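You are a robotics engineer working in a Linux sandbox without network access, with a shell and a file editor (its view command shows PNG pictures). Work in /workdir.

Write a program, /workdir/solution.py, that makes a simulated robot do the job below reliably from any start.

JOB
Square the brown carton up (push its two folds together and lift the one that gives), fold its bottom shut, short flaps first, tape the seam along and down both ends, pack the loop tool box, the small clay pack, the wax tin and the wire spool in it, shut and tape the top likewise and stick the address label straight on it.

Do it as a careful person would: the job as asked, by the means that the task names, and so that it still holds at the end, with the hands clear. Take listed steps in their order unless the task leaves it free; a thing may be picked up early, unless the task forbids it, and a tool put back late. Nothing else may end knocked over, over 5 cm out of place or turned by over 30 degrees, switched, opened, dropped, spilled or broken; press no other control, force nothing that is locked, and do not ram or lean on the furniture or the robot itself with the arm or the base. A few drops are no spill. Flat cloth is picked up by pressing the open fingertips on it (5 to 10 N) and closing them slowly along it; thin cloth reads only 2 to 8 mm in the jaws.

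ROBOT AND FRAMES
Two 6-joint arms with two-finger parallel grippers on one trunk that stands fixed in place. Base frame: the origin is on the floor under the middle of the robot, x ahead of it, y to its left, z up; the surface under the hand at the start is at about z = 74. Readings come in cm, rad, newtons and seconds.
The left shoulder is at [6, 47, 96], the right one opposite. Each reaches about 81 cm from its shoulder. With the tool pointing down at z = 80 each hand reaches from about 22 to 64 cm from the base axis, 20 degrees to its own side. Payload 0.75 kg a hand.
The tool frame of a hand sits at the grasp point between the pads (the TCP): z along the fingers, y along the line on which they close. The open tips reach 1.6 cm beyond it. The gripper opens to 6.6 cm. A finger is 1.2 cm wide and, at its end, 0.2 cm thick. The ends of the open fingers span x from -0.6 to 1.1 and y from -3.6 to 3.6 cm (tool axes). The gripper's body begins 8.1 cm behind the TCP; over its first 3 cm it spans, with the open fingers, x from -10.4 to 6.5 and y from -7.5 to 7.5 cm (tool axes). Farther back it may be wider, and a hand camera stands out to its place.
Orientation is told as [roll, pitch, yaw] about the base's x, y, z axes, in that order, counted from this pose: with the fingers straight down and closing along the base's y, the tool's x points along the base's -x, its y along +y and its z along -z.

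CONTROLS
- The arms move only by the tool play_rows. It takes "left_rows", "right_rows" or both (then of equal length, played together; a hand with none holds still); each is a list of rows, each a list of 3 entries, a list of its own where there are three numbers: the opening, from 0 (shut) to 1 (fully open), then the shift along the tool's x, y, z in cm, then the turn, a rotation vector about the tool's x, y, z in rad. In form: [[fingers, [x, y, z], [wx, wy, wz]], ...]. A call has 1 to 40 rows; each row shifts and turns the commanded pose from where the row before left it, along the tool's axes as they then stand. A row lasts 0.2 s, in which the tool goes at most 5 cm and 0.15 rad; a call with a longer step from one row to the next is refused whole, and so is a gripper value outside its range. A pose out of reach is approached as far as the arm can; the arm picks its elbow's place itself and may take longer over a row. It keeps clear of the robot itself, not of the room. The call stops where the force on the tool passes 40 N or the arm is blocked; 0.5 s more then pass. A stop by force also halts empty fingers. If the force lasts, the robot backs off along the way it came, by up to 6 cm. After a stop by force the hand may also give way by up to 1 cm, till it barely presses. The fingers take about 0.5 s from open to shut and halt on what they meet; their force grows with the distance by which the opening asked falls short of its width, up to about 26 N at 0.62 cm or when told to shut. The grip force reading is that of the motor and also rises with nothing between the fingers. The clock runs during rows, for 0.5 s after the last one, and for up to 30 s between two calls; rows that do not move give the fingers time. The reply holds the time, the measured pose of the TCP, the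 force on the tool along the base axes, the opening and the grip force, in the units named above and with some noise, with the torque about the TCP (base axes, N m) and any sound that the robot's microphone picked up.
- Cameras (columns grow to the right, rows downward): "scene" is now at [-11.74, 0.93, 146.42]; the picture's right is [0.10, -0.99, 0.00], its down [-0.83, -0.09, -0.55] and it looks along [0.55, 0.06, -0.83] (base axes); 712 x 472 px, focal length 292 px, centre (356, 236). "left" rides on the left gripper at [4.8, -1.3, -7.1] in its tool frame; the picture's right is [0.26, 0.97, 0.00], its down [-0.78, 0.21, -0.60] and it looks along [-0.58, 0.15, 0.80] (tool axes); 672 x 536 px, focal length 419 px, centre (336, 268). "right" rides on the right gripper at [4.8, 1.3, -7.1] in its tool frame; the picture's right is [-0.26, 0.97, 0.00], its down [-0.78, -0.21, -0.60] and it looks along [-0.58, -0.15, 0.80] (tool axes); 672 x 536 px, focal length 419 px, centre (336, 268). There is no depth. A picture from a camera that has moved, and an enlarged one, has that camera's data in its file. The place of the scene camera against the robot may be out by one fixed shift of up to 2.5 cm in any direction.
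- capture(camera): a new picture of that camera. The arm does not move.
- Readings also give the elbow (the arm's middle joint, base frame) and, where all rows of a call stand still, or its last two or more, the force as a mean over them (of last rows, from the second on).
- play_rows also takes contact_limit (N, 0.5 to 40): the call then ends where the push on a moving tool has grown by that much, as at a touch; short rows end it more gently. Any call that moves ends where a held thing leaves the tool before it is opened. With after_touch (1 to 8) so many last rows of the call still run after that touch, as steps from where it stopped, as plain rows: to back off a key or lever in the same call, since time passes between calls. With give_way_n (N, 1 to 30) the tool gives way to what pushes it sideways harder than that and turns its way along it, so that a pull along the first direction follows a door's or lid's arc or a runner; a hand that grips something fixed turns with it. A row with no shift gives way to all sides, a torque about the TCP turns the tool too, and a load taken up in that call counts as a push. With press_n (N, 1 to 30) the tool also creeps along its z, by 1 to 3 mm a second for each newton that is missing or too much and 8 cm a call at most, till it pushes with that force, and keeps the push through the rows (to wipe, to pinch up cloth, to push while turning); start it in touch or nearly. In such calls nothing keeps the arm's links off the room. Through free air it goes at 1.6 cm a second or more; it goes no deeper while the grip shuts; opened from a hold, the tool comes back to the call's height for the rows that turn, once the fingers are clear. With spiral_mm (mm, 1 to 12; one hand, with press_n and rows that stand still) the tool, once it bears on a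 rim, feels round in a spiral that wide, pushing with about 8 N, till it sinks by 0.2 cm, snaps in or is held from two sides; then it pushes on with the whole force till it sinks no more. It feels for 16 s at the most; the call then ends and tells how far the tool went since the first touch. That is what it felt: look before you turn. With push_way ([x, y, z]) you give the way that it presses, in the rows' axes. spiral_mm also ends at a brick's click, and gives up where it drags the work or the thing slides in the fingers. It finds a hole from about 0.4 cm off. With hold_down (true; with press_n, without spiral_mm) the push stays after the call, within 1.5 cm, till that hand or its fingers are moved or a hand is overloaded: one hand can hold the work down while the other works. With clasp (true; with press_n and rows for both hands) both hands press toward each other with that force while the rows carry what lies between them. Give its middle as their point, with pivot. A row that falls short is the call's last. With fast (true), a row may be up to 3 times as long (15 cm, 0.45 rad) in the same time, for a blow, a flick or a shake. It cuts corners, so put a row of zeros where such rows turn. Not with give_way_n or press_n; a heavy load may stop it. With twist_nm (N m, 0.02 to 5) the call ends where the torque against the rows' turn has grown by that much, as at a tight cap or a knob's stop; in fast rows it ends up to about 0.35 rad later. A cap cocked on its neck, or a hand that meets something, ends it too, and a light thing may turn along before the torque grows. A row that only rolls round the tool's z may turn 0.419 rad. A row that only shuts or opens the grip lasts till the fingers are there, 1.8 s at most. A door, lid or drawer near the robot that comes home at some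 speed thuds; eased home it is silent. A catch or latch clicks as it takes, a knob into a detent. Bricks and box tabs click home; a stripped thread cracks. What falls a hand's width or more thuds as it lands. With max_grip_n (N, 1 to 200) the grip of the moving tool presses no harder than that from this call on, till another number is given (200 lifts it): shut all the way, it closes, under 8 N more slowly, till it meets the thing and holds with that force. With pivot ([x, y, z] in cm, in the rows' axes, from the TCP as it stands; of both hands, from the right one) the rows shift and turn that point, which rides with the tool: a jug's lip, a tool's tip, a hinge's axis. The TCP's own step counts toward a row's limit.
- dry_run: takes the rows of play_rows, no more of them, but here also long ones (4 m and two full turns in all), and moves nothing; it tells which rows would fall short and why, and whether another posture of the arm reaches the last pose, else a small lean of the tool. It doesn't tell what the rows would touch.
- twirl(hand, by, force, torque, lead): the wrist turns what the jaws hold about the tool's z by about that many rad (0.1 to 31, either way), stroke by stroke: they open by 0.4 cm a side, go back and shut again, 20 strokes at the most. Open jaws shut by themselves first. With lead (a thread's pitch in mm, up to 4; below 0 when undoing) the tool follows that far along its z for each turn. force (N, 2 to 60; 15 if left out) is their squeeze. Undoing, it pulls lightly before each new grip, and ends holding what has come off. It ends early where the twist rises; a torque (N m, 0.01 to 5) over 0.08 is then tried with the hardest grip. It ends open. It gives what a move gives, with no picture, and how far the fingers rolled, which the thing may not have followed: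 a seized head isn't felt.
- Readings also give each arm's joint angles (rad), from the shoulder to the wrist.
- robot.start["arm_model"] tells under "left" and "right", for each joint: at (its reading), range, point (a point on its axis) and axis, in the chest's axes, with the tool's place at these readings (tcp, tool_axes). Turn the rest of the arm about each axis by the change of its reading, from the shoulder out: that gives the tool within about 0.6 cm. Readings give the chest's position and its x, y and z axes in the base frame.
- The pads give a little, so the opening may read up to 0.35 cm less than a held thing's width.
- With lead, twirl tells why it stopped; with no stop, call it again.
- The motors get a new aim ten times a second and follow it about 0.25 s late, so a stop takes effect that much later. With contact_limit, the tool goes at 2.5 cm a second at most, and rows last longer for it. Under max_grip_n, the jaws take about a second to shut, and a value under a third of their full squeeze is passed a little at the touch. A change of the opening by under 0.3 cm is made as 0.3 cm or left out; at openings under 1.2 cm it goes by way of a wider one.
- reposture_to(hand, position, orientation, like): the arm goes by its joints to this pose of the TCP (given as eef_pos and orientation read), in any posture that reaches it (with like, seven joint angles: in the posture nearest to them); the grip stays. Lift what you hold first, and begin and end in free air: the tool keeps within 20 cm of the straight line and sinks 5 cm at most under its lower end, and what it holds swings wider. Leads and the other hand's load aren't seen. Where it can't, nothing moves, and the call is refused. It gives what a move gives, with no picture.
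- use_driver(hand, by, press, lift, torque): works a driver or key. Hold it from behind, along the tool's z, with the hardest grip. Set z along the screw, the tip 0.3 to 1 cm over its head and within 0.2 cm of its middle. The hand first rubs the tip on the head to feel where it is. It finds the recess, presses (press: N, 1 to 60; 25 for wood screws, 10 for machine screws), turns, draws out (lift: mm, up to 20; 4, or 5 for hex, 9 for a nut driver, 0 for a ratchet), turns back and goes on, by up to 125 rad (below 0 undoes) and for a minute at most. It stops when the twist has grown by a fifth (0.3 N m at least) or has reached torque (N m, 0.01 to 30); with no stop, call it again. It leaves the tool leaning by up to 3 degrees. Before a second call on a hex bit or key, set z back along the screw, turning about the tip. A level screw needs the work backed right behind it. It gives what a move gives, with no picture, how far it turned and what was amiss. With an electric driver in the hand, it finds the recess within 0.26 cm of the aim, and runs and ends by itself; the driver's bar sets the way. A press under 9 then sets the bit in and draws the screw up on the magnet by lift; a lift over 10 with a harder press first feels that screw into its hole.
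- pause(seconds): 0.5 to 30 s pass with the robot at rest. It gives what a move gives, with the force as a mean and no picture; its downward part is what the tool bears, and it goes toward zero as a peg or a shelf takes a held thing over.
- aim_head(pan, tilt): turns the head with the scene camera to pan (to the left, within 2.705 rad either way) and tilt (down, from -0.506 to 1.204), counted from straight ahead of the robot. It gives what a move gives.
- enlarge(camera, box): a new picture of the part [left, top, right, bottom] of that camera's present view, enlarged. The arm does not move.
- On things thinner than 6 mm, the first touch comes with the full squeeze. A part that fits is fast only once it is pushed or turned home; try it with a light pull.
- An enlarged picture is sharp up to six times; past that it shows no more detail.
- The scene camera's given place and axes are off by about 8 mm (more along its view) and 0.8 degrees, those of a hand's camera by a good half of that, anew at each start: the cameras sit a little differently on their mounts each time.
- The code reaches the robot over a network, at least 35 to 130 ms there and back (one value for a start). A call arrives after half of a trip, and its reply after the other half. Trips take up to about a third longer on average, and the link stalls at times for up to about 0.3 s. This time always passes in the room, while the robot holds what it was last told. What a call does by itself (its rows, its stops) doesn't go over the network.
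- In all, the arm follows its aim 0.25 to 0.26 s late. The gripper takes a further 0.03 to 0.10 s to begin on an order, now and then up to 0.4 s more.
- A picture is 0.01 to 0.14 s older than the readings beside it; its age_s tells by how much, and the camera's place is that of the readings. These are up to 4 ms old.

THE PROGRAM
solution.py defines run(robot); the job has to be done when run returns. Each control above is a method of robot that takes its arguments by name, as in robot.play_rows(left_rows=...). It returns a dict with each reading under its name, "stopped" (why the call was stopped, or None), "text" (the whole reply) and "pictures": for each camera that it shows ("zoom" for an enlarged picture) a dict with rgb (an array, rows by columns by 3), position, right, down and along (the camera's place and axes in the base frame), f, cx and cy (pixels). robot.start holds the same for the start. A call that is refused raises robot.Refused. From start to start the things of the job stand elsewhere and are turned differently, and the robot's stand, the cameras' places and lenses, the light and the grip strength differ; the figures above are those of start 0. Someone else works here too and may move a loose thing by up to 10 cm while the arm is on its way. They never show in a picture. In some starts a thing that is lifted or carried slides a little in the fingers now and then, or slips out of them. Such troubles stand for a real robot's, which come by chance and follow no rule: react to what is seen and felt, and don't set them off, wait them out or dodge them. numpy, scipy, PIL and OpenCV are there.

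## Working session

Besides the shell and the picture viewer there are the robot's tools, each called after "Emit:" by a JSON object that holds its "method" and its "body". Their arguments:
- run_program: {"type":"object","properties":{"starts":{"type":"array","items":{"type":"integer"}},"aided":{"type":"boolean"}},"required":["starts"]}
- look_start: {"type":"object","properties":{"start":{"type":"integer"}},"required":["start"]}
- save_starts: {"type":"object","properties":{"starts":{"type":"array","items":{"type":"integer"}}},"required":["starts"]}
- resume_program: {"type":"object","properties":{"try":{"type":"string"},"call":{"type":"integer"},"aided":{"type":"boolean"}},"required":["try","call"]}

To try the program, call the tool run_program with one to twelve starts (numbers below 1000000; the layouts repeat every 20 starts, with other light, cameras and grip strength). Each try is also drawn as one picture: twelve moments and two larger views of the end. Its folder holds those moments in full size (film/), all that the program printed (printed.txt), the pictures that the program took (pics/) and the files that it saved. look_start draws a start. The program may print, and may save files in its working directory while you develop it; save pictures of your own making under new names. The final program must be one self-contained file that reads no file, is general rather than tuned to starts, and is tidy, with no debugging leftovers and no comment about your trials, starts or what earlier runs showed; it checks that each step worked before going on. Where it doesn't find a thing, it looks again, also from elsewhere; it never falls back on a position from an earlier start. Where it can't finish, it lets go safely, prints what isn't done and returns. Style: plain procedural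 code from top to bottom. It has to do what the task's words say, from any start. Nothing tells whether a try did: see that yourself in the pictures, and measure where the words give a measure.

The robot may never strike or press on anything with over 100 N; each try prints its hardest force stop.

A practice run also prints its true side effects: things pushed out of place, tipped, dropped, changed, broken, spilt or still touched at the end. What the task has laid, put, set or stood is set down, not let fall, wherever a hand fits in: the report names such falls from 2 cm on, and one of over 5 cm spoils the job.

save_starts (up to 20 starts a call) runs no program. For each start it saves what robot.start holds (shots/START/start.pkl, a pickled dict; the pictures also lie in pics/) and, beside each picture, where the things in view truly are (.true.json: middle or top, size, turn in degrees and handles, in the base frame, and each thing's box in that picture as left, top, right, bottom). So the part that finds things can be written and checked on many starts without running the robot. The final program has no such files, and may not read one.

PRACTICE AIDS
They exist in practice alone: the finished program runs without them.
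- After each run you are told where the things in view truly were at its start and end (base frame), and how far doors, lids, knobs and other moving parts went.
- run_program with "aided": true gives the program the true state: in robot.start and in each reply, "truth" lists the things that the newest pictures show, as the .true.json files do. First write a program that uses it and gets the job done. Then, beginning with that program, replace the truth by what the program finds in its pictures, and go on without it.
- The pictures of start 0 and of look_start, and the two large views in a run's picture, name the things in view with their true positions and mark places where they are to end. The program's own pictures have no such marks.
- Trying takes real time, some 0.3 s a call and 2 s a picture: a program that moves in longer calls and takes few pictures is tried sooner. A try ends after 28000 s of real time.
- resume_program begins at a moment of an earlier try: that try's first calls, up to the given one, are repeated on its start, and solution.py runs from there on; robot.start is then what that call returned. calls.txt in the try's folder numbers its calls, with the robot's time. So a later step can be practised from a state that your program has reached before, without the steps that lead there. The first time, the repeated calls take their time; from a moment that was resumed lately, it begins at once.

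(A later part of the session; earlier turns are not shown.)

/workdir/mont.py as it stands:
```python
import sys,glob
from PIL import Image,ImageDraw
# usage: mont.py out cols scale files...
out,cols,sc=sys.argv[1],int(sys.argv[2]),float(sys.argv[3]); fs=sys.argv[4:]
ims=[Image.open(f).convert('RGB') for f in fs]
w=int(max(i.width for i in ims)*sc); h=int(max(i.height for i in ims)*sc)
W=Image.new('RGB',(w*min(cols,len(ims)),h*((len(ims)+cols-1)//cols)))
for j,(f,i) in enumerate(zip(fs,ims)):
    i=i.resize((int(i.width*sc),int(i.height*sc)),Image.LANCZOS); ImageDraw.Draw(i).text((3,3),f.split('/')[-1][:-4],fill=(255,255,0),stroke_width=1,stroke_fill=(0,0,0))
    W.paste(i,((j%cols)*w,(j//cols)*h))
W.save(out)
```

```bash
cd /workdir && sed -n 1,330p dev/job.py
```

```text
from vision import *

SIDE = {'left': 1, 'right': -1}
LEFT = vec(0, 1, 0)
AJAR, HOLD, SEAM = 0.12, 18, 22.7
LONG_FLAP = {'left': NEAR, 'right': FAR}
BODY = (((-2.5, 2.5), (-7.5, 7.5), (-11, -7.8)), ((-10.4, -2), (-2.3, 2.3), (-13, -7.5)), ((2, 6.5), (-3, 3), (-11, -7.3)),
        ((-2.5, 2.5), (-3, 3), (-20, -11)))


# ---------------------------------------------------------------- poses and small moves

def lattice(*ranges, spacing=2.5):
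    return np.stack(np.meshgrid(*[np.linspace(a, b, 1 + int(np.ceil((b - a) / spacing))) for a, b in ranges]), -1).reshape(-1, 3)


BODY_POINTS = np.vstack([lattice(*part) for part in BODY])


def hull(p, R, opening):
    """Points all over a hand."""
    fingers = [(0.25 + x * (0.85 + 0.05 * k), side * (3.3 * opening + y * (0.3 + 0.2 * k)), 1.56 - k)
               for k in range(0, 9, 2) for x in (-1, 1) for side in (-1, 1) for y in (0, 1)]
    return p + np.vstack([BODY_POINTS, fingers]) @ R.T


def placed(points, place):
    return points @ rz(place[2]).T + vec(*place[:2], TABLE)


def at(point, R, *opening):
    """The pose that puts the fingertips at a point."""
    return (point - R @ TIP, R, *opening)


def leaning(toward, degrees, x):
    """The tool pointing down, with its wrist leant toward a side."""
    c, s = cos_sin(degrees)
    return axes(-s * np.asarray(toward) - c * UP, x=x)


def through(keys, count=5):
    """Points on the straight lines from key to key."""
    return [point for a, b in zip(keys, keys[1:]) for point in np.linspace(a, b, count + 1)[1:]]


def approach(robot, hand, p, R, opening, by):
    """Comes to a pose from a point a little off it."""
    S[hand]['grip'] = opening
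    swing(robot, hand, p + by, R)
    move(robot, hand, p, step=1.5)
    settle(robot, hand)


def withdraw(robot, hand, back, up):
    shift(robot, hand, up * UP - back * S[hand]['aim'][1][:, 2])


def let_go(robot, hand):
    hold(hand, None)
    grip(robot, hand, 0.5, 3)
    withdraw(robot, hand, 7, 1)


def pinch_flap(robot, hand):
    hold(hand, 'flap', 0.1)
    grip(robot, hand, 0, 4)
    DEBUG(None, 'width', hand)
    if width(hand) > 0.75:
        raise Mishap(f'the {hand} hand has more than a flap in it')


# ---------------------------------------------------------------- looking round
# A box is the middle of the carton's upper hinges, the direction along its seam to the left and that across it, away from the robot.

def look_for(robot, name, find, places):
    """Seeks a thing round each of some places (x, y, radius): from the head, then from a hand held high near by."""
    park(robot, *HANDS)
    for x, y, radius in places:
        if find(close_up(robot, vec(x, y, TABLE + 2), radius + 6), (x, y), radius):
            return
    for x, y, radius in places:
        hand = 'left' if y > -12 else 'right'
        swing(robot, hand, vec(np.clip(x - 18, 24, 40), y + 4 * SIDE[hand], 108), DOWN)
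        shot = take(robot, hand)
        park(robot, hand)
        if find(shot, (x, y), radius):
            return
    raise Mishap(f'the {name} was not found')


def box_at(place):
    u = rz(place[YAW]) @ LEFT
    return vec(place[X], place[Y], TABLE + WALL + (FLAP if S['stance'] == 'on flaps' else 0.2)), u, np.cross(u, UP)


def find_carton(shot, shifts, free):
    """Fits the carton, starting at some shifts from where it was, with the named flaps at any angle."""
    fits = [fit_carton(shot, S['carton'] + np.r_[shift, np.zeros(6)], S['stance'], (X, Y, YAW, SKEW, *free)) for shift in shifts]
    state, edges, brown = max(fits, key=lambda fit: fit[1] + 0.3 * fit[2])
    DEBUG(None, 'carton', state, edges, brown, shot)
    found = edges > 0.45 and brown > 0.5 and np.linalg.norm((state - S['carton'])[:2]) < 20
    if found:
        S['carton'], S['things']['carton'] = state, (*state[:3], 23, 23, 0, 17.5)
    return found


def glance_at_carton(robot, *free):
    """Looks for the carton where it was, with the hands as they stand."""
    standing = S['stance'] == 'on flaps'
    return find_carton(close_up(robot, vec(*S['carton'][:2], TABLE + 9 + 6 * standing), 19 + 2 * standing), [(0, 0)], free)


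def look_at_carton(robot, *free):
    park(robot, *HANDS)
    if not glance_at_carton(robot, *free):
        look_for(robot, 'carton', lambda shot, *_: find_carton(shot, [(0, 0), *6 * CORNERS], free), [(*S['carton'][:2] + vec(6, 0), 26)])
    return box_at(S['carton'])


def check_carton(robot, *free):
    if not glance_at_carton(robot, *free):
        raise Mishap('the carton is not as it should be')
    return box_at(S['carton'])


# ---------------------------------------------------------------- shutting an end

ALL_FLAPS = (NEAR, FAR, LEFT_END, RIGHT_END)


def on_long_flap(hand, box, along, angle, tilt=None, gap=0):
    """The pose with the jaws astride a long flap: the near one for the left hand, the far one for the right.

    Angles count inward from upright; with a gap, the inner finger lies on the flap."""
    (c, u, w), k = box, SIDE[hand]
    flap, tool = (np.array(cos_sin(a)) @ [UP, k * w] for a in (angle, angle if tilt is None else tilt))
    R = axes(-np.array(cos_sin(30 if hand == 'left' else 48)) @ [tool, k * u], x=u)
    point = c - k * HALF_WIDTH * w + along * k * u + (4.5 + 0.3 * gap) * flap
    return at(point - gap / 2 * R[:, 1] * np.sign(k * w @ R[:, 1]), R, gap / 6.6)


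def pinch_long_flaps(robot, along, *hands):
    box = box_at(S['carton'])
    for hand in hands:
        p, R, _ = on_long_flap(hand, box, along, S['carton'][LONG_FLAP[hand]])
        approach(robot, hand, p, R, 0.6, -8 * R[:, 2])
        pinch_flap(robot, hand)


def bend_long_flaps(robot, place, along, angle):
    """Pinches both long flaps, carries the carton to a place by them, bends them alike and eases them back."""
    pinch_long_flaps(robot, along, *HANDS)
    start, goal = {hand: S['carton'][LONG_FLAP[hand]] for hand in HANDS}, box_at(place)
    boxes = [box_at(S['carton'][:3] + t * (place - S['carton'][:3])) + np.outer((min(1, 4 * t, 4 - 4 * t), 0, 0), 0.7 * UP)
             for t in np.linspace(0, 1, 13)[1:]]
    S['carton'][:LEFT_END] = *place, 0, 0.4 * angle, 0.4 * angle
    play(robot, {hand: [on_long_flap(hand, box, along, start[hand]) for box in boxes] for hand in HANDS})
    keys = [(angle, angle, 0)] if angle > -30 else [(-28, -28, 0), (-30, -28, 3.5), (angle, -28, 3.5)]
    play(robot, {hand: [on_long_flap(hand, goal, along, *key) for key in through([(start[hand], start[hand], 0)] + keys, 12)]
                 for hand in HANDS})
    note(robot.pause(seconds=4))
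    keys = [keys[-1], (0.45 * angle, 0.45 * angle, keys[-1][2])]
    play(robot, {hand: [on_long_flap(hand, goal, along, *key) for key in through(keys, 8)] for hand in HANDS})


def over_short_hinge(hand, box, inward, height, lean, gap):
    """The pose that puts the inner fingertip at a place measured from the hinge of the hand's short flap."""
    (c, u, w), k = box, SIDE[hand]
    if hand == 'right' and S.get('variant'):
        lean = max(lean, 20)
    R = leaning(k * u, lean, k * w)
    point = c + k * (HALF_LENGTH - inward) * u + (height - 0.4) * UP - (3.2 if hand == 'left' else 5) * w
    return at(point + gap / 2 * R[:, 1] * np.sign(k * u @ R[:, 1]), R, gap / 6.6)


def nip_short_flap(robot, hand, box):
    """Pushes a short flap in next to the near wall, then nips it against its wall so that it will stay level."""
    keys = [(-2.4, 5.8, 25, 6.6), (0, 5.9, 25, 6.6), (3.5, 5, 25, 6.6), (5.4, 2.9, 18, 6.6), (5.5, -0.9, 14, 6.6),
            (4.7, -2.1, 14, 5.8), (3.2, -2.8, 14, 4.2), (1.3, -2.8, 14, 1.35)]
    approach(robot, hand, *over_short_hinge(hand, box, *keys[0]), 6 * UP + SIDE[hand] * box[1])
    for i, j in ((0, 2), (2, 4), (4, 6), (6, 7)):
        play(robot, {hand: [over_short_hinge(hand, box, *key) for key in through(keys[i:j + 1])]})
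        DEBUG(robot, f'nip {j}', hand, quiet=j != 6)


def fold_short_flaps(robot):
    """With the long flaps flared and the near one held, folds the right short flap; that hand then holds the carton for the left one."""
    box = look_at_carton(robot, *ALL_FLAPS)
    if S['stance'] == 'on bottom' and S['carton'][[NEAR, FAR]].max() < -8:
        pinch_long_flaps(robot, 4.5, 'left')
    else:
        bend_long_flaps(robot, S['station'], 4.5, -28)
        let_go(robot, 'right')
        box = box_at(S['station'])
    nip_short_flap(robot, 'right', box)
    let_go(robot, 'left')
    park(robot, 'left')
    S['carton'][RIGHT_END] = 150
    box = check_carton(robot)
    nip_short_flap(robot, 'left', box)
    note(robot.pause(seconds=10))
    keys = [(1.3, -2.8, 14, 1.35), (3, -2, 14, 4.2), (3, 2, 14, 4.6), (1, 9, 14, 4.6)]
    play(robot, {hand: [over_short_hinge(hand, box, *key) for key in through(keys)] for hand in HANDS})
    S['carton'][LEFT_END:] = 85
    look_at_carton(robot, *ALL_FLAPS)
    return S['carton'][LEFT_END:].min() > 76


def press_long_flaps(robot, box):
    """Pushes both half-shut long flaps down at once, so that the carton stays where it is, and no harder than they need."""
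    c, u, w = box

    def arc(hand, angle, push):
        k, (cos, sin) = SIDE[hand], cos_sin(angle)
        r = np.interp(angle, [0, 90], [6.2, 5.2])
        point = c - k * (HALF_WIDTH - r * sin + cos) * w + (r * cos + 0.6 * sin) * UP
        return *at(point, leaning(k * u, 40, -k * u)), AJAR, push * (k * cos * w - sin * UP)

    for hand in HANDS:
        approach(robot, hand, *arc(hand, 8, 0)[:3], 6 * UP - 3 * SIDE[hand] * w)
    play(robot, {hand: [arc(hand, *key) for key in through([(8, 0), (45, 3), (70, 4.5), (92, 5)], 8)] for hand in HANDS})
    note(robot.pause(seconds=6))
    play(robot, {hand: [arc(hand, *key) for key in through([(92, 5), (60, 0), (30, 0)])] for hand in HANDS})
    for hand in HANDS:
        withdraw(robot, hand, 5, 4)


def fold_long_flaps(robot):
    """Creases the long flaps till they rest so far shut that one hand can hold both down."""
    box = look_at_carton(robot, NEAR, FAR)
    if S['carton'][[NEAR, FAR]].min() < 14:
        bend_long_flaps(robot, S['station'], 6.5, 50)
        for hand in HANDS:
            let_go(robot, hand)
        box = look_at_carton(robot, NEAR, FAR)
    press_long_flaps(robot, box)
    S['carton'][[NEAR, FAR]] = 52
    look_at_carton(robot, NEAR, FAR)
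    return S['carton'][[NEAR, FAR]].min() > 38


# ---------------------------------------------------------------- moving the shut carton

def clasp(hand, place, rolled, slant, askew, gap, push=0, lift=0):
    """The pose of a hand on its end wall, for the carton rolled toward the robot by an angle from standing on its flaps.

    Both right fingertips bear on their wall and turn the carton; the left ones are a pivot."""
    u, k, (cos, sin) = rz(place[2]) @ LEFT, SIDE[hand], cos_sin(rolled)
    opening, side = np.array([(sin, -cos), (cos, sin)]) @ [np.cross(u, UP), UP]
    middle = vec(*place[:2], TABLE + 8.7 * abs(cos) + 7.85 * sin + lift) - (3.7 if slant else 1.1) * opening + 2.8 * side
    x = -np.array(cos_sin(slant)) @ [opening, side]
    R = leaning(u, 48, -u) if hand == 'left' else axes(u - np.radians(askew) * side - 0.1 * x[2] * x, x=x)
    return *at(middle + k * (SEAM / 2 + gap + 0.55 * (k > 0)) * u, R), 1 if k < 0 else AJAR, -k * push * u


def carry_by_ends(robot, angle):
    """Clasps the carton by its ends and takes it to the station, close above the table, rolling it by an angle on the way."""
    start = {'on flaps': 0, 'lying': 90, 'on bottom': 180}[S['stance']]
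    place, goal = beyond(S['carton'], 3.9 * (start == 90)), beyond(S['station'], 3 * (start + angle == 90))
    slant, askew = 55 * (start == 0), S['carton'][SKEW] * (-1 if start == 180 else 1)

    def holding(hand, share, *key):
        return clasp(hand, place + share * (goal - place), start + share * angle, slant, askew, *key)

    for hand in HANDS:
        approach(robot, hand, *holding(hand, 0, 2)[:3], 8 * UP + SIDE[hand] * box_at(place)[1])
    for keys, count in (([(0, 2, 0, 0), (0, -0.2, 0, 0), (0, -0.2, 11, 0)], 6),
                        ([(0, -0.2, 11, 0), (0.11, -0.2, 11, 1), (0.5, -0.2, 11, 1), (0.89, -0.2, 11, 1), (1, -0.2, 11, 0)], 7),
                        ([(1, -0.2, 11, 0), (1, 0, 0, 0), (1, 2, 0, 0)], 5)):
        play(robot, {hand: [holding(hand, *key) for key in through(keys, count)] for hand in HANDS})
        DEBUG(robot, 'clasp', *HANDS, quiet=count != 7)
    play(robot, {hand: line(S[hand]['aim'], (S[hand]['aim'][0] + 8 * UP, S[hand]['aim'][1])) for hand in HANDS})


def bring_to_station(robot, *free):
    box = look_at_carton(robot, *free)
    if (np.abs(S['carton'][:3] - S['station']) > vec(2, 1.3, 4)).any():
        carry_by_ends(robot, 0)
        S['carton'][:3] = S['station']
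        box = look_at_carton(robot, *free)
    return box


def find_stance(robot, *guesses):
    """Takes the best fitting of some guesses: the stance, how far beyond the station, and the angle of the flaps."""
    park(robot, *HANDS)
    shot = close_up(robot, vec(*S['station'][:2], TABLE + 9), 24)
    fits = [(*fit_carton(shot, vec(*beyond(S['station'], ahead), 0, *[flaps] * 4), stance, (X, Y, YAW)), stance)
            for stance, ahead, flaps in guesses]
    DEBUG(robot, 'note', 'stances', [100 * (fit[1] + 0.3 * fit[2]) for fit in fits])
    S['carton'], _, _, S['stance'] = max(fits, key=lambda fit: fit[1] + 0.3 * fit[2])
    look_at_carton(robot)


def turn_over(robot):
    """Rolls the carton from its open flaps onto its side, and from there onto its taped bottom."""
    find_stance(robot, ('on flaps', 0, 90), ('lying', -1, 90), ('on bottom', 0, 0))
    if S['stance'] != 'on bottom':
        carry_by_ends(robot, 90)
    return S['stance'] == 'on bottom'


# ---------------------------------------------------------------- taping

ROLLER, ROLL, GUN_LOAD = vec(-17.8, -3.17, 0.8), vec(-7.8, 2.8, -0.7), (3.8, vec(-8.5, 1.4, -0.4))


def gun_facing(yaw, pitch, lean):
    c, s = cos_sin(lean)
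    return rz(yaw) @ ry(pitch) @ axes([1, 0, 0], x=[0, s, c])


def gun_rising():
    """The way from the gun lying on its side to the gun held upright; the table bears it till it stands on its nose."""
    handle, yaw = vec(*S['gun'][:2], TABLE + 2.3), S['gun'][2]
    path = [(handle, rz(yaw) @ DOWN)]
    for turned, pitch, lean, dx, dy in through([(-90, 90, -90, 0, 0), (-63, 50, -75, 4, -1), (-40, 20, -42, 9, -1)], 10):
        R = gun_facing(yaw + turned, pitch, lean)
        z, p = R[2], handle + rz(yaw - 5) @ vec(dx, dy, 0)
        flat = vec(z[0], z[1], 0) / (np.hypot(z[0], z[1]) + 0.02)
        p[2] = TABLE + 0.2 - min((c - r * flat - 2.7 * np.sign(z[2]) * UP) @ z for c, r in ((ROLLER - 1.5 * UP, 1.9), (ROLL, 5.3)))
        path.append((p, R))
    return path + [(path[-1][0] + vec(-3, 0, 14), gun_facing(-25, 5, -15))]


def sight_gun(robot):
    """Brings the right hand over the gun, following it if it has been moved."""
    for _ in range(4):
        known, (p, R) = S['gun'], gun_rising()[0]
```

```bash
cd /workdir && sed -n 330,530p dev/job.py
```

```text
        known, (p, R) = S['gun'], gun_rising()[0]
        S['right']['grip'] = 0.8
        swing(robot, 'right', p + 15 * UP + 8 * R[:, 0], R)
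        if not find_gun(take(robot, 'right'), S['things']['roll'][:2], 12):
            break
        if np.linalg.norm((S['gun'] - known)[:2]) < 1.5:
            return
    raise Mishap('the tape gun is not where it was')


def take_gun(robot):
    sight_gun(robot)
    (p, R), *path, upright = gun_rising()
    approach(robot, 'right', p + 4 * UP, R, 0.8, 8 * UP)
    move(robot, 'right', p, step=1)
    hold('right', 'tape gun', 1.6)
    grip(robot, 'right', 0, 4)
    if width('right') > 2.9:
        hold('right', None)
        raise Mishap('the tape gun is not held by its handle')
    play(robot, {'right': path})
    S['right'].update(load=GUN_LOAD, contact=ROLLER)
    move(robot, 'right', *upright)


def lift_gun(robot, box):
    """Raises the gun and takes it back over the carton, where the left arm is not in its way."""
    along, _, height = roller_place(box, 0)
    keys = [(SEAM + 4.2, -4, 22), (SEAM + 5.2, 1, 10), (SEAM + 4.2, 7, 0)] if along > SEAM - 3 and height < 0 else [(along, 7.5, 0)]
    for key in (keys + [(0, 8, 0), (-8, 7, -15)]) * int(along > -6):
        move(robot, 'right', *roller_pose(box, *key)[:2], step=1.5)


def return_gun(robot):
    *path, upright = gun_rising()
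    move(robot, 'right', *upright)
    move(robot, 'right', *path[-1])
    S['right'].update(load=None, contact=TIP)
    play(robot, {'right': path[::-1]})
    hold('right', None)
    grip(robot, 'right', 0.8, 3)
    shift(robot, 'right', 12 * UP)


def roller_pose(box, along, height, lean, ahead=0, down=0, twist=0):
    """The pose that puts the roller's axis at a place measured from the seam's right end, and its push ahead and down.

    Twist is the angle by which the hand is turned ahead of the gun, whose handle levers the jaws open under load."""
    c, u, w = box
    R = axes(w, x=np.array(cos_sin(lean)) @ [UP, u]) @ ry(-4)
    return c + (along - SEAM / 2) * u + (height + 0.2) * UP - R @ ROLLER, R @ rz(twist), 0, ahead * u - down * UP


def pried():
    return np.clip(35 * (width('right') - S['handle'] - 0.03), 0, 25)


def roller_place(box, twist):
    """Where the roller is: along the seam, beside it and above it."""
    (c, u, w), (p, R) = box, pose('right')
    return np.array([u, w, UP]) @ (p + R @ rz(-twist) @ ROLLER - c) + vec(SEAM / 2, 0, -0.2)


def roll_on(robot, box, keys, count=5):
    """Leads the roller from key to key, offset by what the soft arm has been straying."""
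    drift = S['drift'] @ [box[1], box[2], UP]
    play(robot, {'right': [(p + drift, *more) for p, *more in (roller_pose(box, *key) for key in through(keys, count))]})


def steer(robot, box, keys):
    """Leads the roller through the air, taking up its straying at each key."""
    for a, b in zip(keys, keys[1:]):
        roll_on(robot, box, [a, b])
        S['drift'] = np.clip(S['drift'] + 0.7 * (vec(b[0], 0, b[1]) - roller_place(box, 0)), -2.5, 2.5)
    DEBUG(robot, 'tape', vec(*b))


def roll(robot, box, start, end):
    """Rolls the pressed gun along the seam in short pieces that are steered by the readings."""
    stops = np.linspace(start, end, 1 + int(np.ceil((end - start) / 2.5)))
    for piece in zip(stops, stops[1:]):
        roll_on(robot, box, [(along, 1.25, 7, 0, 13, pried()) for along in piece])
        error = vec(piece[1], 0) - roller_place(box, pried())[:2]
        S['drift'][:2] = np.clip(S['drift'][:2] + 0.6 * error, -1.5, 1.5)
        if error[0] > 3.5:
            raise Mishap('the roller has snagged')
    DEBUG(robot, 'tape', vec(end, 1.25, 7))


def hold_seam(robot, box):
    """Holds both long flaps down with the open left hand, one finger on each."""
    c, u, w = box
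    R = leaning(u, 45, -u)
    path = [at(c + 6 * u + (5.3 * cos + 0.6) * UP, R, min(1, (HALF_WIDTH - 5.3 * sin - 0.2) / 3.3))
            for cos, sin in map(cos_sin, np.linspace(40, 90, 10))]
    approach(robot, 'left', *path[0], 3 * UP)
    play(robot, {'left': [(*point, -k * 0.8 * UP) for k, point in enumerate(path)]})
    press(robot, 'left', -HOLD * UP)
    if pose('left')[0][2] > path[-1][0][2] + 1.2:
        raise Mishap('the long flaps do not go down')


def hold_far_flap(robot, box):
    """Bears on the carton with the left hand, beside the seam."""
    c, u, w = box
    side = unit(w + u)
    approach(robot, 'left', *at(c + 5.5 * w + 7.5 * u + 1.8 * UP, leaning(side, 58, side)), 0.25, 7 * UP + 3 * u)
    shift(robot, 'left', -1.0 * UP, step=0.5)
    press(robot, 'left', -12 * UP)


def lift_left_hand(robot, way):
    press(robot, 'left', 0 * UP)
    shift(robot, 'left', 8.5 * UP + way)


def tape_right_wall(robot, box):
    """Lays tape up the right wall, takes it over the edge through the air and sets the roller down on the seam."""
    move(robot, 'right', *roller_pose(box, -3.2, -5.5, -32)[:2])
    settle(robot, 'right')
    S.update(drift=np.zeros(3), handle=width('right'))
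    S['right']['trim'] = np.zeros(6)
    steer(robot, box, [(-3.2, -5.5, -32), (-2.25, -4.5, -32), (-1.55, -4.5, -32)])
    S['drift'][0] = 0
    keys = [(-1.55, -4.5, -32, 0, 0, 0), (-1.25, -4.2, -32, 6, 0, 7), (-1.25, -2.1, -32, 6, 0, 11), (-1.25, 0, -32, 6, 0, 15),
            (-1.25, 3, -32, 3, 0, 15)]
    roll_on(robot, box, keys, 4)
    DEBUG(robot, 'tape', 'wall')
    S['drift'][2] = 0
    roll_on(robot, box, [keys[-1], (0, 3, -32, 0, 0, pried() / 2), (2.5, 2.8, -12, 0, 0, 0), (2.5, 2.8, 7, 0, 0, 0)])
    roll_on(robot, box, [(2.5, 2.8, 7, 0, 0, pried()), (2.5, 1.25, 7, 0, 13, pried())])
    DEBUG(robot, 'tape', 'down')


def tape_left_wall(robot, box, top):
    """Takes the tape round the left edge through the air, lays it down the wall and tips the gun back onto its blade."""
    box, wall, S['drift'][0] = (box[0] + top * UP, *box[1:]), SEAM + 1.25, 0
    lean = max([46] + [lean for lean in range(47, 55) if ease('right', [roller_pose(box, wall + 0.5, -5.7, lean)]) > 0.2])
    roll_on(robot, box, [(SEAM - 0.3, 1.25 - top, 7, 0, 13), (SEAM + 0.3, 1.6, 18, 0, 0), (SEAM + 1.5, 1.25, 36, 0, 0)])
    steer(robot, box, [(SEAM + 1.5, 1.25, 36), (wall + 0.9, 0, 44), (wall + 0.7, -1.5, lean - 3), (wall + 0.5, -2, lean)])
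    press(robot, 'left', -HOLD * UP, 3)
    keys = [(wall + 0.5, -2, lean, 0, 0, 0), (wall, -2.4, lean, -5, 0, -5), (wall, -4, lean, -5, 0, -9), (wall, -5.7, lean, -5, 0, -13)]
    for aside, count in S.get('tries') or ((0, 4), (0, 2), (0.6, 3), (-1.2, 3)):
        S['drift'][1] += aside
        S['heard'].clear()
        roll_on(robot, box, keys, count)
        DEBUG(robot, 'tape', 'wall')
        if 'rip' in S['heard']:
            break
        roll_on(robot, box, [keys[-1], (wall + 0.7, -5, lean - 2, 0, 0, 0), keys[0]], 6)
    else:
        return
    roll_on(robot, box, [keys[-1], (wall + 0.1, -5.7, lean - 6, -3, 0, -10), (wall + 0.3, -5.7, 32, -2, 0, -8)], 8)


def is_taped(robot):
    """Looks along the seam from the head and at each end wall from a hand."""
    c, u, w = look_at_carton(robot)
    seen = [shows_tape(close_up(robot, c, 15), c + np.outer(np.linspace(-10, 10, 9), u) + 0.2 * UP, w)]
    for hand in HANDS:
        out = SIDE[hand] * u
        S[hand]['grip'] = 1
        swing(robot, hand, c + 21 * out + 6 * UP, leaning(out, 25, out))
        shot = take(robot, hand)
        seen.append(shows_tape(shot, c + SEAM / 2 * out - np.outer((2, 3, 4), UP), w))
        DEBUG(robot, 'picture', shot)
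        park(robot, hand)
    return all(seen)


def tape_seam(robot):
    if S['attempt']:
        look_for_gun(robot)
    hold_seam(robot, bring_to_station(robot, NEAR, FAR))
    S['carton'][NEAR:] = 90
    box = check_carton(robot)
    take_gun(robot)
    tape_right_wall(robot, box)
    roll(robot, box, 2.5, 9)
    lift_left_hand(robot, 5 * box[1])
    hold_far_flap(robot, box)
    roll(robot, box, 9, 20)
    top = np.clip(roller_place(box, 0)[2] - 1.25, -1.5, 2)
    roll(robot, box, 20, SEAM - 0.3)
    tape_left_wall(robot, box, top)
    lift_gun(robot, box)
    lift_left_hand(robot, box[2])
    park(robot, 'left')
    return_gun(robot)
    return is_taped(robot)


def look_for_gun(robot):
    last = [(*S['things']['roll'][:2], 14)] if 'roll' in S['things'] else []
    look_for(robot, 'tape gun', find_gun, last + [(53, -45, 13), (50, -45, 24)])


def DEBUG(robot, *a, **k): pass
```

Emit:
{"method": "resume_program", "body": {"try": "108_start27", "call": 297, "aided": true}}

```text
start 27: the program ran to its end; ended at 807 s after 95 calls; force stops 0; side effects: none; picture: runs/109_start27/film.png
truly, at the start (base frame, cm): brown carton middle [40.6, -8.0, 74.2], turned -65.0 degrees; loop tool box middle [40.3, 17.1, 75.2], turned -104.0 degrees; brown carton inside top [36.8, -9.8, 81.8], turned -65.0 degrees; small clay pack middle [50.1, 35.9, 75.6], turned -172.0 degrees; wax tin middle [29.6, 9.2, 75.3], turned 97.0 degrees; wire spool middle [30.0, 25.2, 75.7], turned -90.0 degrees; address label middle [53.6, 18.6, 81.5], turned -54.0 degrees; label feeder middle [55.7, 20.1, 77.7], turned -54.0 degrees; brown carton left bottom flap middle [31.7, -8.3, 74.8], turned to 0.0 degrees (shut 90.0, open 0.0); brown carton front bottom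 flap middle [32.8, -11.7, 74.2], turned to 0.0 degrees (shut 90.0, open 0.0); lid middle [41.0, 47.5, 84.6], turned -90.0 degrees; brown carton left wall middle [39.1, -4.8, 74.8], turned to 2.0 degrees (shut 90.0, open 0.0); brown carton left top flap middle [46.6, -1.4, 74.8], turned to 0.0 degrees (shut 90.0, open 0.0); shellac tub middle [41.0, 47.5, 79.4], turned -90.0 degrees; brown carton back bottom flap middle [39.1, -25.3, 75.1], turned to 0.0 degrees (shut 90.0, open 0.0); brown carton front top flap middle [48.4, -4.4, 74.2], turned to 0.0 degrees (shut 90.0, open 0.0)
truly, at the end (base frame, cm): brown carton middle [25.1, -11.5, 86.4], turned -80.0 degrees; loop tool box middle [41.5, 20.7, 75.2], turned -99.0 degrees; brown carton inside top [32.6, -10.1, 90.6], turned -80.0 degrees; small clay pack middle [50.1, 35.9, 75.6], turned -172.0 degrees; wax tin middle [37.3, 31.6, 75.3], turned 156.0 degrees; wire spool middle [30.0, 25.2, 75.7], turned -90.0 degrees; address label middle [53.6, 18.6, 81.5], turned -54.0 degrees; lid middle [41.0, 47.5, 84.6], turned -90.0 degrees; lid middle [41.0, -67.0, 84.6], turned -90.0 degrees; shellac tub middle [41.0, 47.5, 79.4], turned -90.0 degrees; clay slip tub middle [41.0, -67.0, 79.4], turned -90.0 degrees; brown carton right wall middle [34.7, -21.4, 86.4], turned to 87.6 degrees (shut 90.0, open 0.0); red tape gun middle [45.2, -42.7, 76.9], turned 4.0 degrees; brown carton right bottom flap middle [34.2, -17.6, 90.6], turned to 93.2 degrees (shut 90.0, open 0.0)
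truly, parts that move: brown carton left bottom flap turns from 90 (shut) to 0 (open) degrees: 0 at the start, 0 to 162.4 on the way, 94.7 at the end; brown carton front bottom flap turns from 90 (shut) to 0 (open) degrees: 0 at the start, -25.4 to 90.5 on the way, 90.3 at the end; brown carton left wall turns from 90 (shut) to 0 (open) degrees: 2 at the start, 2 to 135 on the way, 87.6 at the end; brown carton left top flap turns from 90 (shut) to 0 (open) degrees: 0 at the start, 0 to 0 on the way, -0 at the end; brown carton back bottom flap turns from 90 (shut) to 0 (open) degrees: 0 at the start, -26.5 to 90.4 on the way, 90.4 at the end; brown carton front top flap turns from 90 (shut) to 0 (open) degrees: 0 at the start, -0.9 to 3.6 on the way, 1.8 at the end; brown carton back wall turns from 90 (shut) to 0 (open) degrees: 178 at the start, 45 to 178 on the way, 92.4 at the end; brown carton back top flap turns from 90 (shut) to 0 (open) degrees: 0 at the start, -1.7 to 2.6 on the way, -0 at the end
FAILED tape
```

```bash
cd /workdir && cat lg.sh && ./lg.sh 109_start27 2>/dev/null | tail -60; ls runs/109_start27 runs/109_start27/o
```

```text
#!/bin/bash
# lg.sh [run glob] [grep -v pattern] : compact log
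d=$(ls -d /workdir/runs/${1:-*} | sort -V | tail -1); echo $d
grep -v "^ *File\|~~~\|^Traceback\|^    \|held thing left${2:+\\|$2}" $d/log.txt | sed 's/  */ /g; s/ q \[.*//; s/ er \[[^]]*\]//; s/array//g' | cut -c1-${CUT:-150} | awk '/heard/{printf "%s", $0; next}1' | sed "s/ TEXT \['heard://g; s/'\]//g" | tail -${TAIL:-200}
/workdir/runs/109_start27
[300] carton [ 33.2 -10.7 10.2 -1.7 53.5 51.5 102.5 102.5] 0.64 0.95 rb93
[308] carton [ 33.3 -10.7 10.6 -1.7 90. 90. 90. 90. ] 0.52 0.91 lb95 lw88 fb90 bb90 rb93 lt0 ft2 bt0
[311] gun 0.66 [ 35.6 -46. 3.6] None
[323] tape [ -1.6 -4.5 -32. ] r [-1.6 0. -4.2] F [-2. -2. -5.] L [ 2. -5. 17.] w 2.2 25.5
 true gun [-13. -0.1 5.3] 96.0 carton [ 0.7 -0.5 -0.6] -80.0 roll [-12.1 -0.9 1.2]
 [325] rip, rip, rip[325] tape wall r [ 2.5 -0.4 6.8] F [ 1. 2. -10.] L [ 2. -4. 16.] w 2.17 24.9
 true gun [-10.5 -0.5 12.3] 98.0 carton [ 0.7 -0.6 -0.6] -80.0 roll [-9. -1.2 9.2]
 [328] rip[328] tape down r [ 2.5 -0.1 1.8] F [ 1. -1. 10.] L [ 1. -6. 16.] w 2.17 25.0
 true gun [-0.6 -0.5 16. ] -61.0 carton [ 0.7 -0.6 -0.6] -80.0 roll [-2.2 -1.1 12.7]
 [330] rip [331] rip [332] rip[332] tape [9. 1.2 7. ] r [8.9 0.1 1.7] F [-1. -5. 7.] L [ 2. -6. 16.] w 2.17 25.0
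 true gun [ 5.8 -0.4 15.9] -78.0 carton [ 0.7 -0.6 -0.6] -80.0 roll [ 4.2 -0.9 12.7]
 [342] rip [343] rip [344] rip [345] rip [346] rip[346] tape [20. 1.2 7. ] r [20.1 -0. 1.6] F [-0. -6. 6.] L [-2. 2. 12.] w 2.17 24.8
 true gun [17. -0.6 15.9] -80.0 carton [ 0.7 -0.6 -0.6] -80.0 roll [15.4 -1. 12.5]
 [348] rip[348] tape [22.4 1.2 7. ] r [23. -0.6 0.8] F [-0. -2. -3.] L [-2. 1. 14.] w 2.2 25.1
 true gun [19.9 -1. 14.7] -111.0 carton [ 0.7 -0.6 -0.6] -80.0 roll [18.1 -1.3 11.7]
[353] tape [24.4 -2. 50. ] r [24.6 0.2 -1.9] F [ -1. -14. -4.] L [-2. 0. 14.] w 2.2 25.3
 true gun [31.6 -0.4 11. ] -78.0 carton [ 0.7 -0.6 -0.6] -80.0 roll [28.3 -0.8 9.4]
[356] tape wall r [23.8 0.2 -5.4] F [-0. 6. -2.] L [-1. 0. 19.] w 2.59 25.0
 true gun [30.7 -0.5 7. ] -79.0 carton [ 0.7 -0.6 -0.6] -80.0 roll [26.9 -0.8 7.7]
[359] tape wall r [24. 0.5 -5.4] F [ 0. 2. -2.] L [-1. 0. 19.] w 2.62 24.6
 true gun [30.6 -0.1 7.1] -79.0 carton [ 0.7 -0.6 -0.6] -80.0 roll [26.9 -0.4 7.9]
[362] tape wall r [23.8 1. -5.3] F [-1. 6. -2.] L [-1. 0. 20.] w 2.62 25.1
 true gun [30.5 0.5 7.1] -78.0 carton [ 0.7 -0.6 -0.6] -80.0 roll [26.7 0.1 8. ]
 [365] snap[365] tape wall r [23.9 -0.2 -5.5] F [-0. 5. -2.] L [ 0. 0. 19.] w 2.62 25.1
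 true gun [30.5 -0.8 6.9] -78.0 carton [ 0.7 -0.6 -0.6] -80.0 roll [26.8 -1.1 7.8]
[383] carton [ 33.2 -10.6 10.1 -1.1 90. 90. 90. 90. ] 0.57 1.00 rb93
[384] note tint [3.7 3.8 3.8 3.7 3.7 3.7 3.8 3.7 3.9]
[387] note tint [-0.3 0. -0.1]
[391] note tint [3.5 3.5 3.4]
== FAILED 7 tape tries 1 call 392 t 807.0
runs/109_start27:
calls.txt
ck_7.pkl
film
film.png
log.txt
o
pics
printed.txt
rec.pkl
s
solution.py

runs/109_start27/o:
0300_carton.jpg
0308_carton.jpg
0311_gun.jpg
0324_t.jpg
0326_t.jpg
0329_t.jpg
0333_t.jpg
0347_t.jpg
0349_t.jpg
0354_t.jpg
0357_t.jpg
0360_t.jpg
0363_t.jpg
0366_t.jpg
0383_carton.jpg
0387_pic.jpg
0391_pic.jpg
```

```bash
cd /workdir && python3 mont.py v/a.png 3 0.8 runs/109_start27/o/0347_t.jpg runs/109_start27/o/0349_t.jpg runs/109_start27/o/0354_t.jpg runs/109_start27/o/0357_t.jpg runs/109_start27/o/0366_t.jpg runs/109_start27/o/0387_pic.jpg; for s in 20 22 25 28 21; do CUT=170 ./lg.sh 108_start$s | grep -A14 'tape \[20' | head -16; done
```

```text
 [301] rip [302] rip [303] rip [304] rip [305] rip[305] tape [20. 1.2 15. ] r [20. -0.1 2. ] F [ 1. -7. 10.] L [-0. -0. 16.] w 2.17
 [306] rip[306] tape [22.4 1.2 24. ] r [22.3 -0.1 1.8] F [ 1. -7. 7.] L [-0. 1. 17.] w 2.17
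[310] tape [24.4 -2. 54. ] r [24.5 -0.1 -0.9] F [ 0. 3. -2.] L [-0. -1. 15.] w 2.17
 [312] rip[312] tape wall r [23.9 0.2 -5.2] F [-1. 9. -2.] L [ 1. -1. 21.] w 2.53
 [313] snap[328] carton [ 33.9 -10.8 12.1 -1.5 90. 90. 90. 90. ] 0.59 1.00 rb103
[329] note tint [3.7 3.7 3.7 3.7 3.5 3.7 3.7 3.7 3.8]
[332] note tint [2.2 2.1 2. ]
[336] note tint [3.6 3.5 3.5]
== done 7 tape the bottom tries 1 call 337 t 724.2
[340] note stances [87. 78.9 72.1]
[343] carton [ 33.9 -10.8 12.7 -2.2 90. 90. 90. 90. ] 0.59 1.00 rb103
[353] clasp l tip [27.6 0.7 84.6] e [ 0.4 0.4 -0.1] F [-1. 14. 3.] w 0.79
[353] clasp r tip [ 32.1 -22.2 85.7] e [ 0.6 -0. 1. ] F [ 1. -15. 12.] w 6.6
[358] note stances [67.9 63.8 64.5]
[361] carton [ 26.5 -11.1 7.8 -1.9 90. 90. 90. 90. ] 0.46 0.84 rb103
 [409] rip [410] rip [411] rip [412] rip [413] rip[413] tape [20. 1.2 15. ] r [20. 0. 1.7] F [ 2. -7. 4.] L [ 1. -1. 11.] w 2.17
 [414] rip[414] tape [22.4 1.2 24. ] r [22.5 -0. 1.5] F [ 0. -8. 6.] L [ 1. -1. 11.] w 2.17
[418] tape [24.4 -2. 50. ] r [24.6 0. -1.4] F [ -2. -12. -4.] L [-0. -0. 10.] w 2.17
 [420] rip[420] tape wall r [23.5 0.2 -5.5] F [-3. -8. -3.] L [-2. 2. 15.] w 2.51
 [421] snap[436] carton [ 36.6 -11.1 10.2 -2.2 90. 90. 90. 90. ] 0.59 1.00 rb102
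[437] note tint [3.6 3.7 3.5 3.6 3.5 3.7 3.9 3.7 3.7]
[440] note tint [1.8 1.8 1.7]
[444] note tint [3.6 3.4 3.3]
== done 7 tape the bottom tries 1 call 445 t 972.6
[448] note stances [84.2 74.9 72.1]
[451] carton [ 36.6 -11.1 10.2 -2.2 90. 90. 90. 90. ] 0.59 1.00 rb102
[462] clasp l tip [31.1 0.7 84.6] e [ 0.4 0.4 -0.1] F [-1. 15. 2.] w 0.84
[462] clasp r tip [ 35.3 -22.1 85.3] e [0.3 0. 0.6] F [ 1. -16. 13.] w 6.57
[467] note stances [51.9 41.6 49.8]
[470] carton [ 26.2 -11.7 10.2 -5.2 90. 90. 90. 90. ] 0.34 0.77 rb102
 [298] rip [299] rip, rip [300] rip [301] rip [302] rip[302] tape [20. 1.2 15. ] r [20. 0. 1.9] F [ 0. -7. 8.] L [-1. 0. 16.] w 2.18
 [303] rip[303] tape [22.4 1.2 24. ] r [22.4 -0.1 1.8] F [ 0. -8. 7.] L [-1. 0. 16.] w 2.18
[307] tape [24.4 -2. 54. ] r [24.5 0.1 -1.3] F [ -2. -11. -4.] L [-1. 1. 16.] w 2.18
 [309] rip[309] tape wall r [24. 0.1 -5.3] F [-1. 7. -3.] L [-2. 2. 20.] w 2.56
 [310] snap[325] carton [ 33.1 -10.7 9.5 -0.4 90. 90. 90. 90. ] 0.63 0.99 rb104
[326] note tint [3.6 3.7 3.6 3.6 3.6 3.7 3.7 3.8 3.8]
[329] note tint [1.8 1.7 2.1]
[333] note tint [3.4 3.8 3.1]
== done 7 tape the bottom tries 1 call 334 t 735.0
[337] note stances [93.4 85.1 75.3]
[340] carton [ 33.1 -10.7 9.1 0. 90. 90. 90. 90. ] 0.62 0.99 rb104
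[350] clasp l tip [27.8 0.9 84.2] e [ 0.7 0.6 -0.4] F [-0. 20. 3.] w 0.69
[350] clasp r tip [ 31.9 -22.5 85.4] e [ 0.4 -0.4 0.7] F [ -2. -20. 15.] w 6.59
[355] note stances [67.2 60.1 57.1]
[358] carton [ 25.9 -11.5 5. 0. 90. 90. 90. 90. ] 0.42 0.86 rb103 rt0
 [462] rip [463] rip [464] rip [465] rip [466] rip[466] tape [20. 1.2 15. ] r [20.1 -0. 1.5] F [-1. -7. 6.] L [-2. 2. 13.] w 2.17
 [467] rip[467] tape [22.4 1.2 24. ] r [22.3 -0. 1.4] F [ 1. -8. 6.] L [-1. 2. 14.] w 2.17
[471] tape [24.4 -2. 54. ] r [24.6 0.1 -1.7] F [-0. -8. -3.] L [-1. 0. 15.] w 2.17
 [473] rip[473] tape wall r [24.1 0.3 -5.9] F [-1. -1. -2.] L [-2. 1. 19.] w 2.56
 [474] snap[489] carton [ 33.6 -10.6 10.1 -0.8 90. 90. 90. 90. ] 0.56 1.00 rb102
[490] note tint [3.6 3.5 3.5 3.5 3.5 3.5 3.6 3.6 3.7]
[493] note tint [2.7 2.6 2.7]
[497] note tint [3.7 3.9 3.7]
== done 7 tape the bottom tries 1 call 498 t 987.6
[501] note stances [85.7 74.2 71.3]
[504] carton [ 33.6 -10.6 10.2 -0.9 90. 90. 90. 90. ] 0.56 1.00 rb102
[512] clasp l tip [27.4 0.5 84.4] e [ 0.3 0.2 -0.2] F [ 0. 13. 3.] w 0.8
[512] clasp r tip [ 31.5 -22.2 85.4] e [ 0. -0. 0.7] F [ -1. -14. 12.] w 6.6
[517] note stances [58.5 54. 47. ]
[520] carton [ 25.9 -11.5 5.4 0.9 90. 90. 90. 90. ] 0.33 0.86 rb102 rt-1
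 [364] rip [365] rip [368] rip[368] tape [20. 1.2 15. ] r [19.3 -0. 1.3] F [-0. -6. 8.] L [ 3. -1. 16.] w 2.25
 [369] rip[369] tape [22.4 1.2 24. ] r [21.9 -0.4 0.9] F [ 0. -6. 5.] L [ 2. -1. 16.] w 2.32
[373] tape [24.4 -2. 54. ] r [24.4 -0. -1.7] F [ 1. -6. -3.] L [ 1. -1. 15.] w 2.19
[375] tape wall r [23.5 0.3 -5.6] F [-1. 6. -1.] L [-3. 2. 18.] w 2.55
 [376] snap[391] carton [ 33.5 -10.8 12.1 -0.9 90. 90. 90. 90. ] 0.58 1.00 rb95
[392] note tint [ 3.5 3.4 3.4 3.4 3.4 3.4 3.5 3.5 -0. ]
[395] note tint [-0. -0.3 0. ]
[399] note tint [3.5 3.3 3.4]
[403] gun 0.68 [ 42.6 -49.8 7.5] ('err', ([-8.2, -2.3]), 0)
[406] carton [ 33.5 -10.8 12.3 -1.1 89. 98. 90. 90. ] 0.56 1.00 rb95
[411] carton [ 33.5 -10.9 12.3 -2.1 90. 90. 90. 90. ] 0.50 0.92 lb92 lw88 fb90 bb90 lt0 rb95 ft0 bt1
[414] gun 0.68 [ 42.6 -49.9 6.8] None
[426] tape [ -1.6 -4.5 -32. ] r [-1.6 0. -4.4] F [-2. -3. -3.] L [-1. 2. 18.] w 2.19
 [427] rip, rip[427] tape wall r [1.6 0.1 5.8] F [ 1. 0. -9.] L [-1. 2. 18.] w 2.3
 [429] rip[429] tape down r [ 0.8 -0.1 0.5] F [-1. -5. 4.] L [ 1. -1. 17.] w 2.37
--
```

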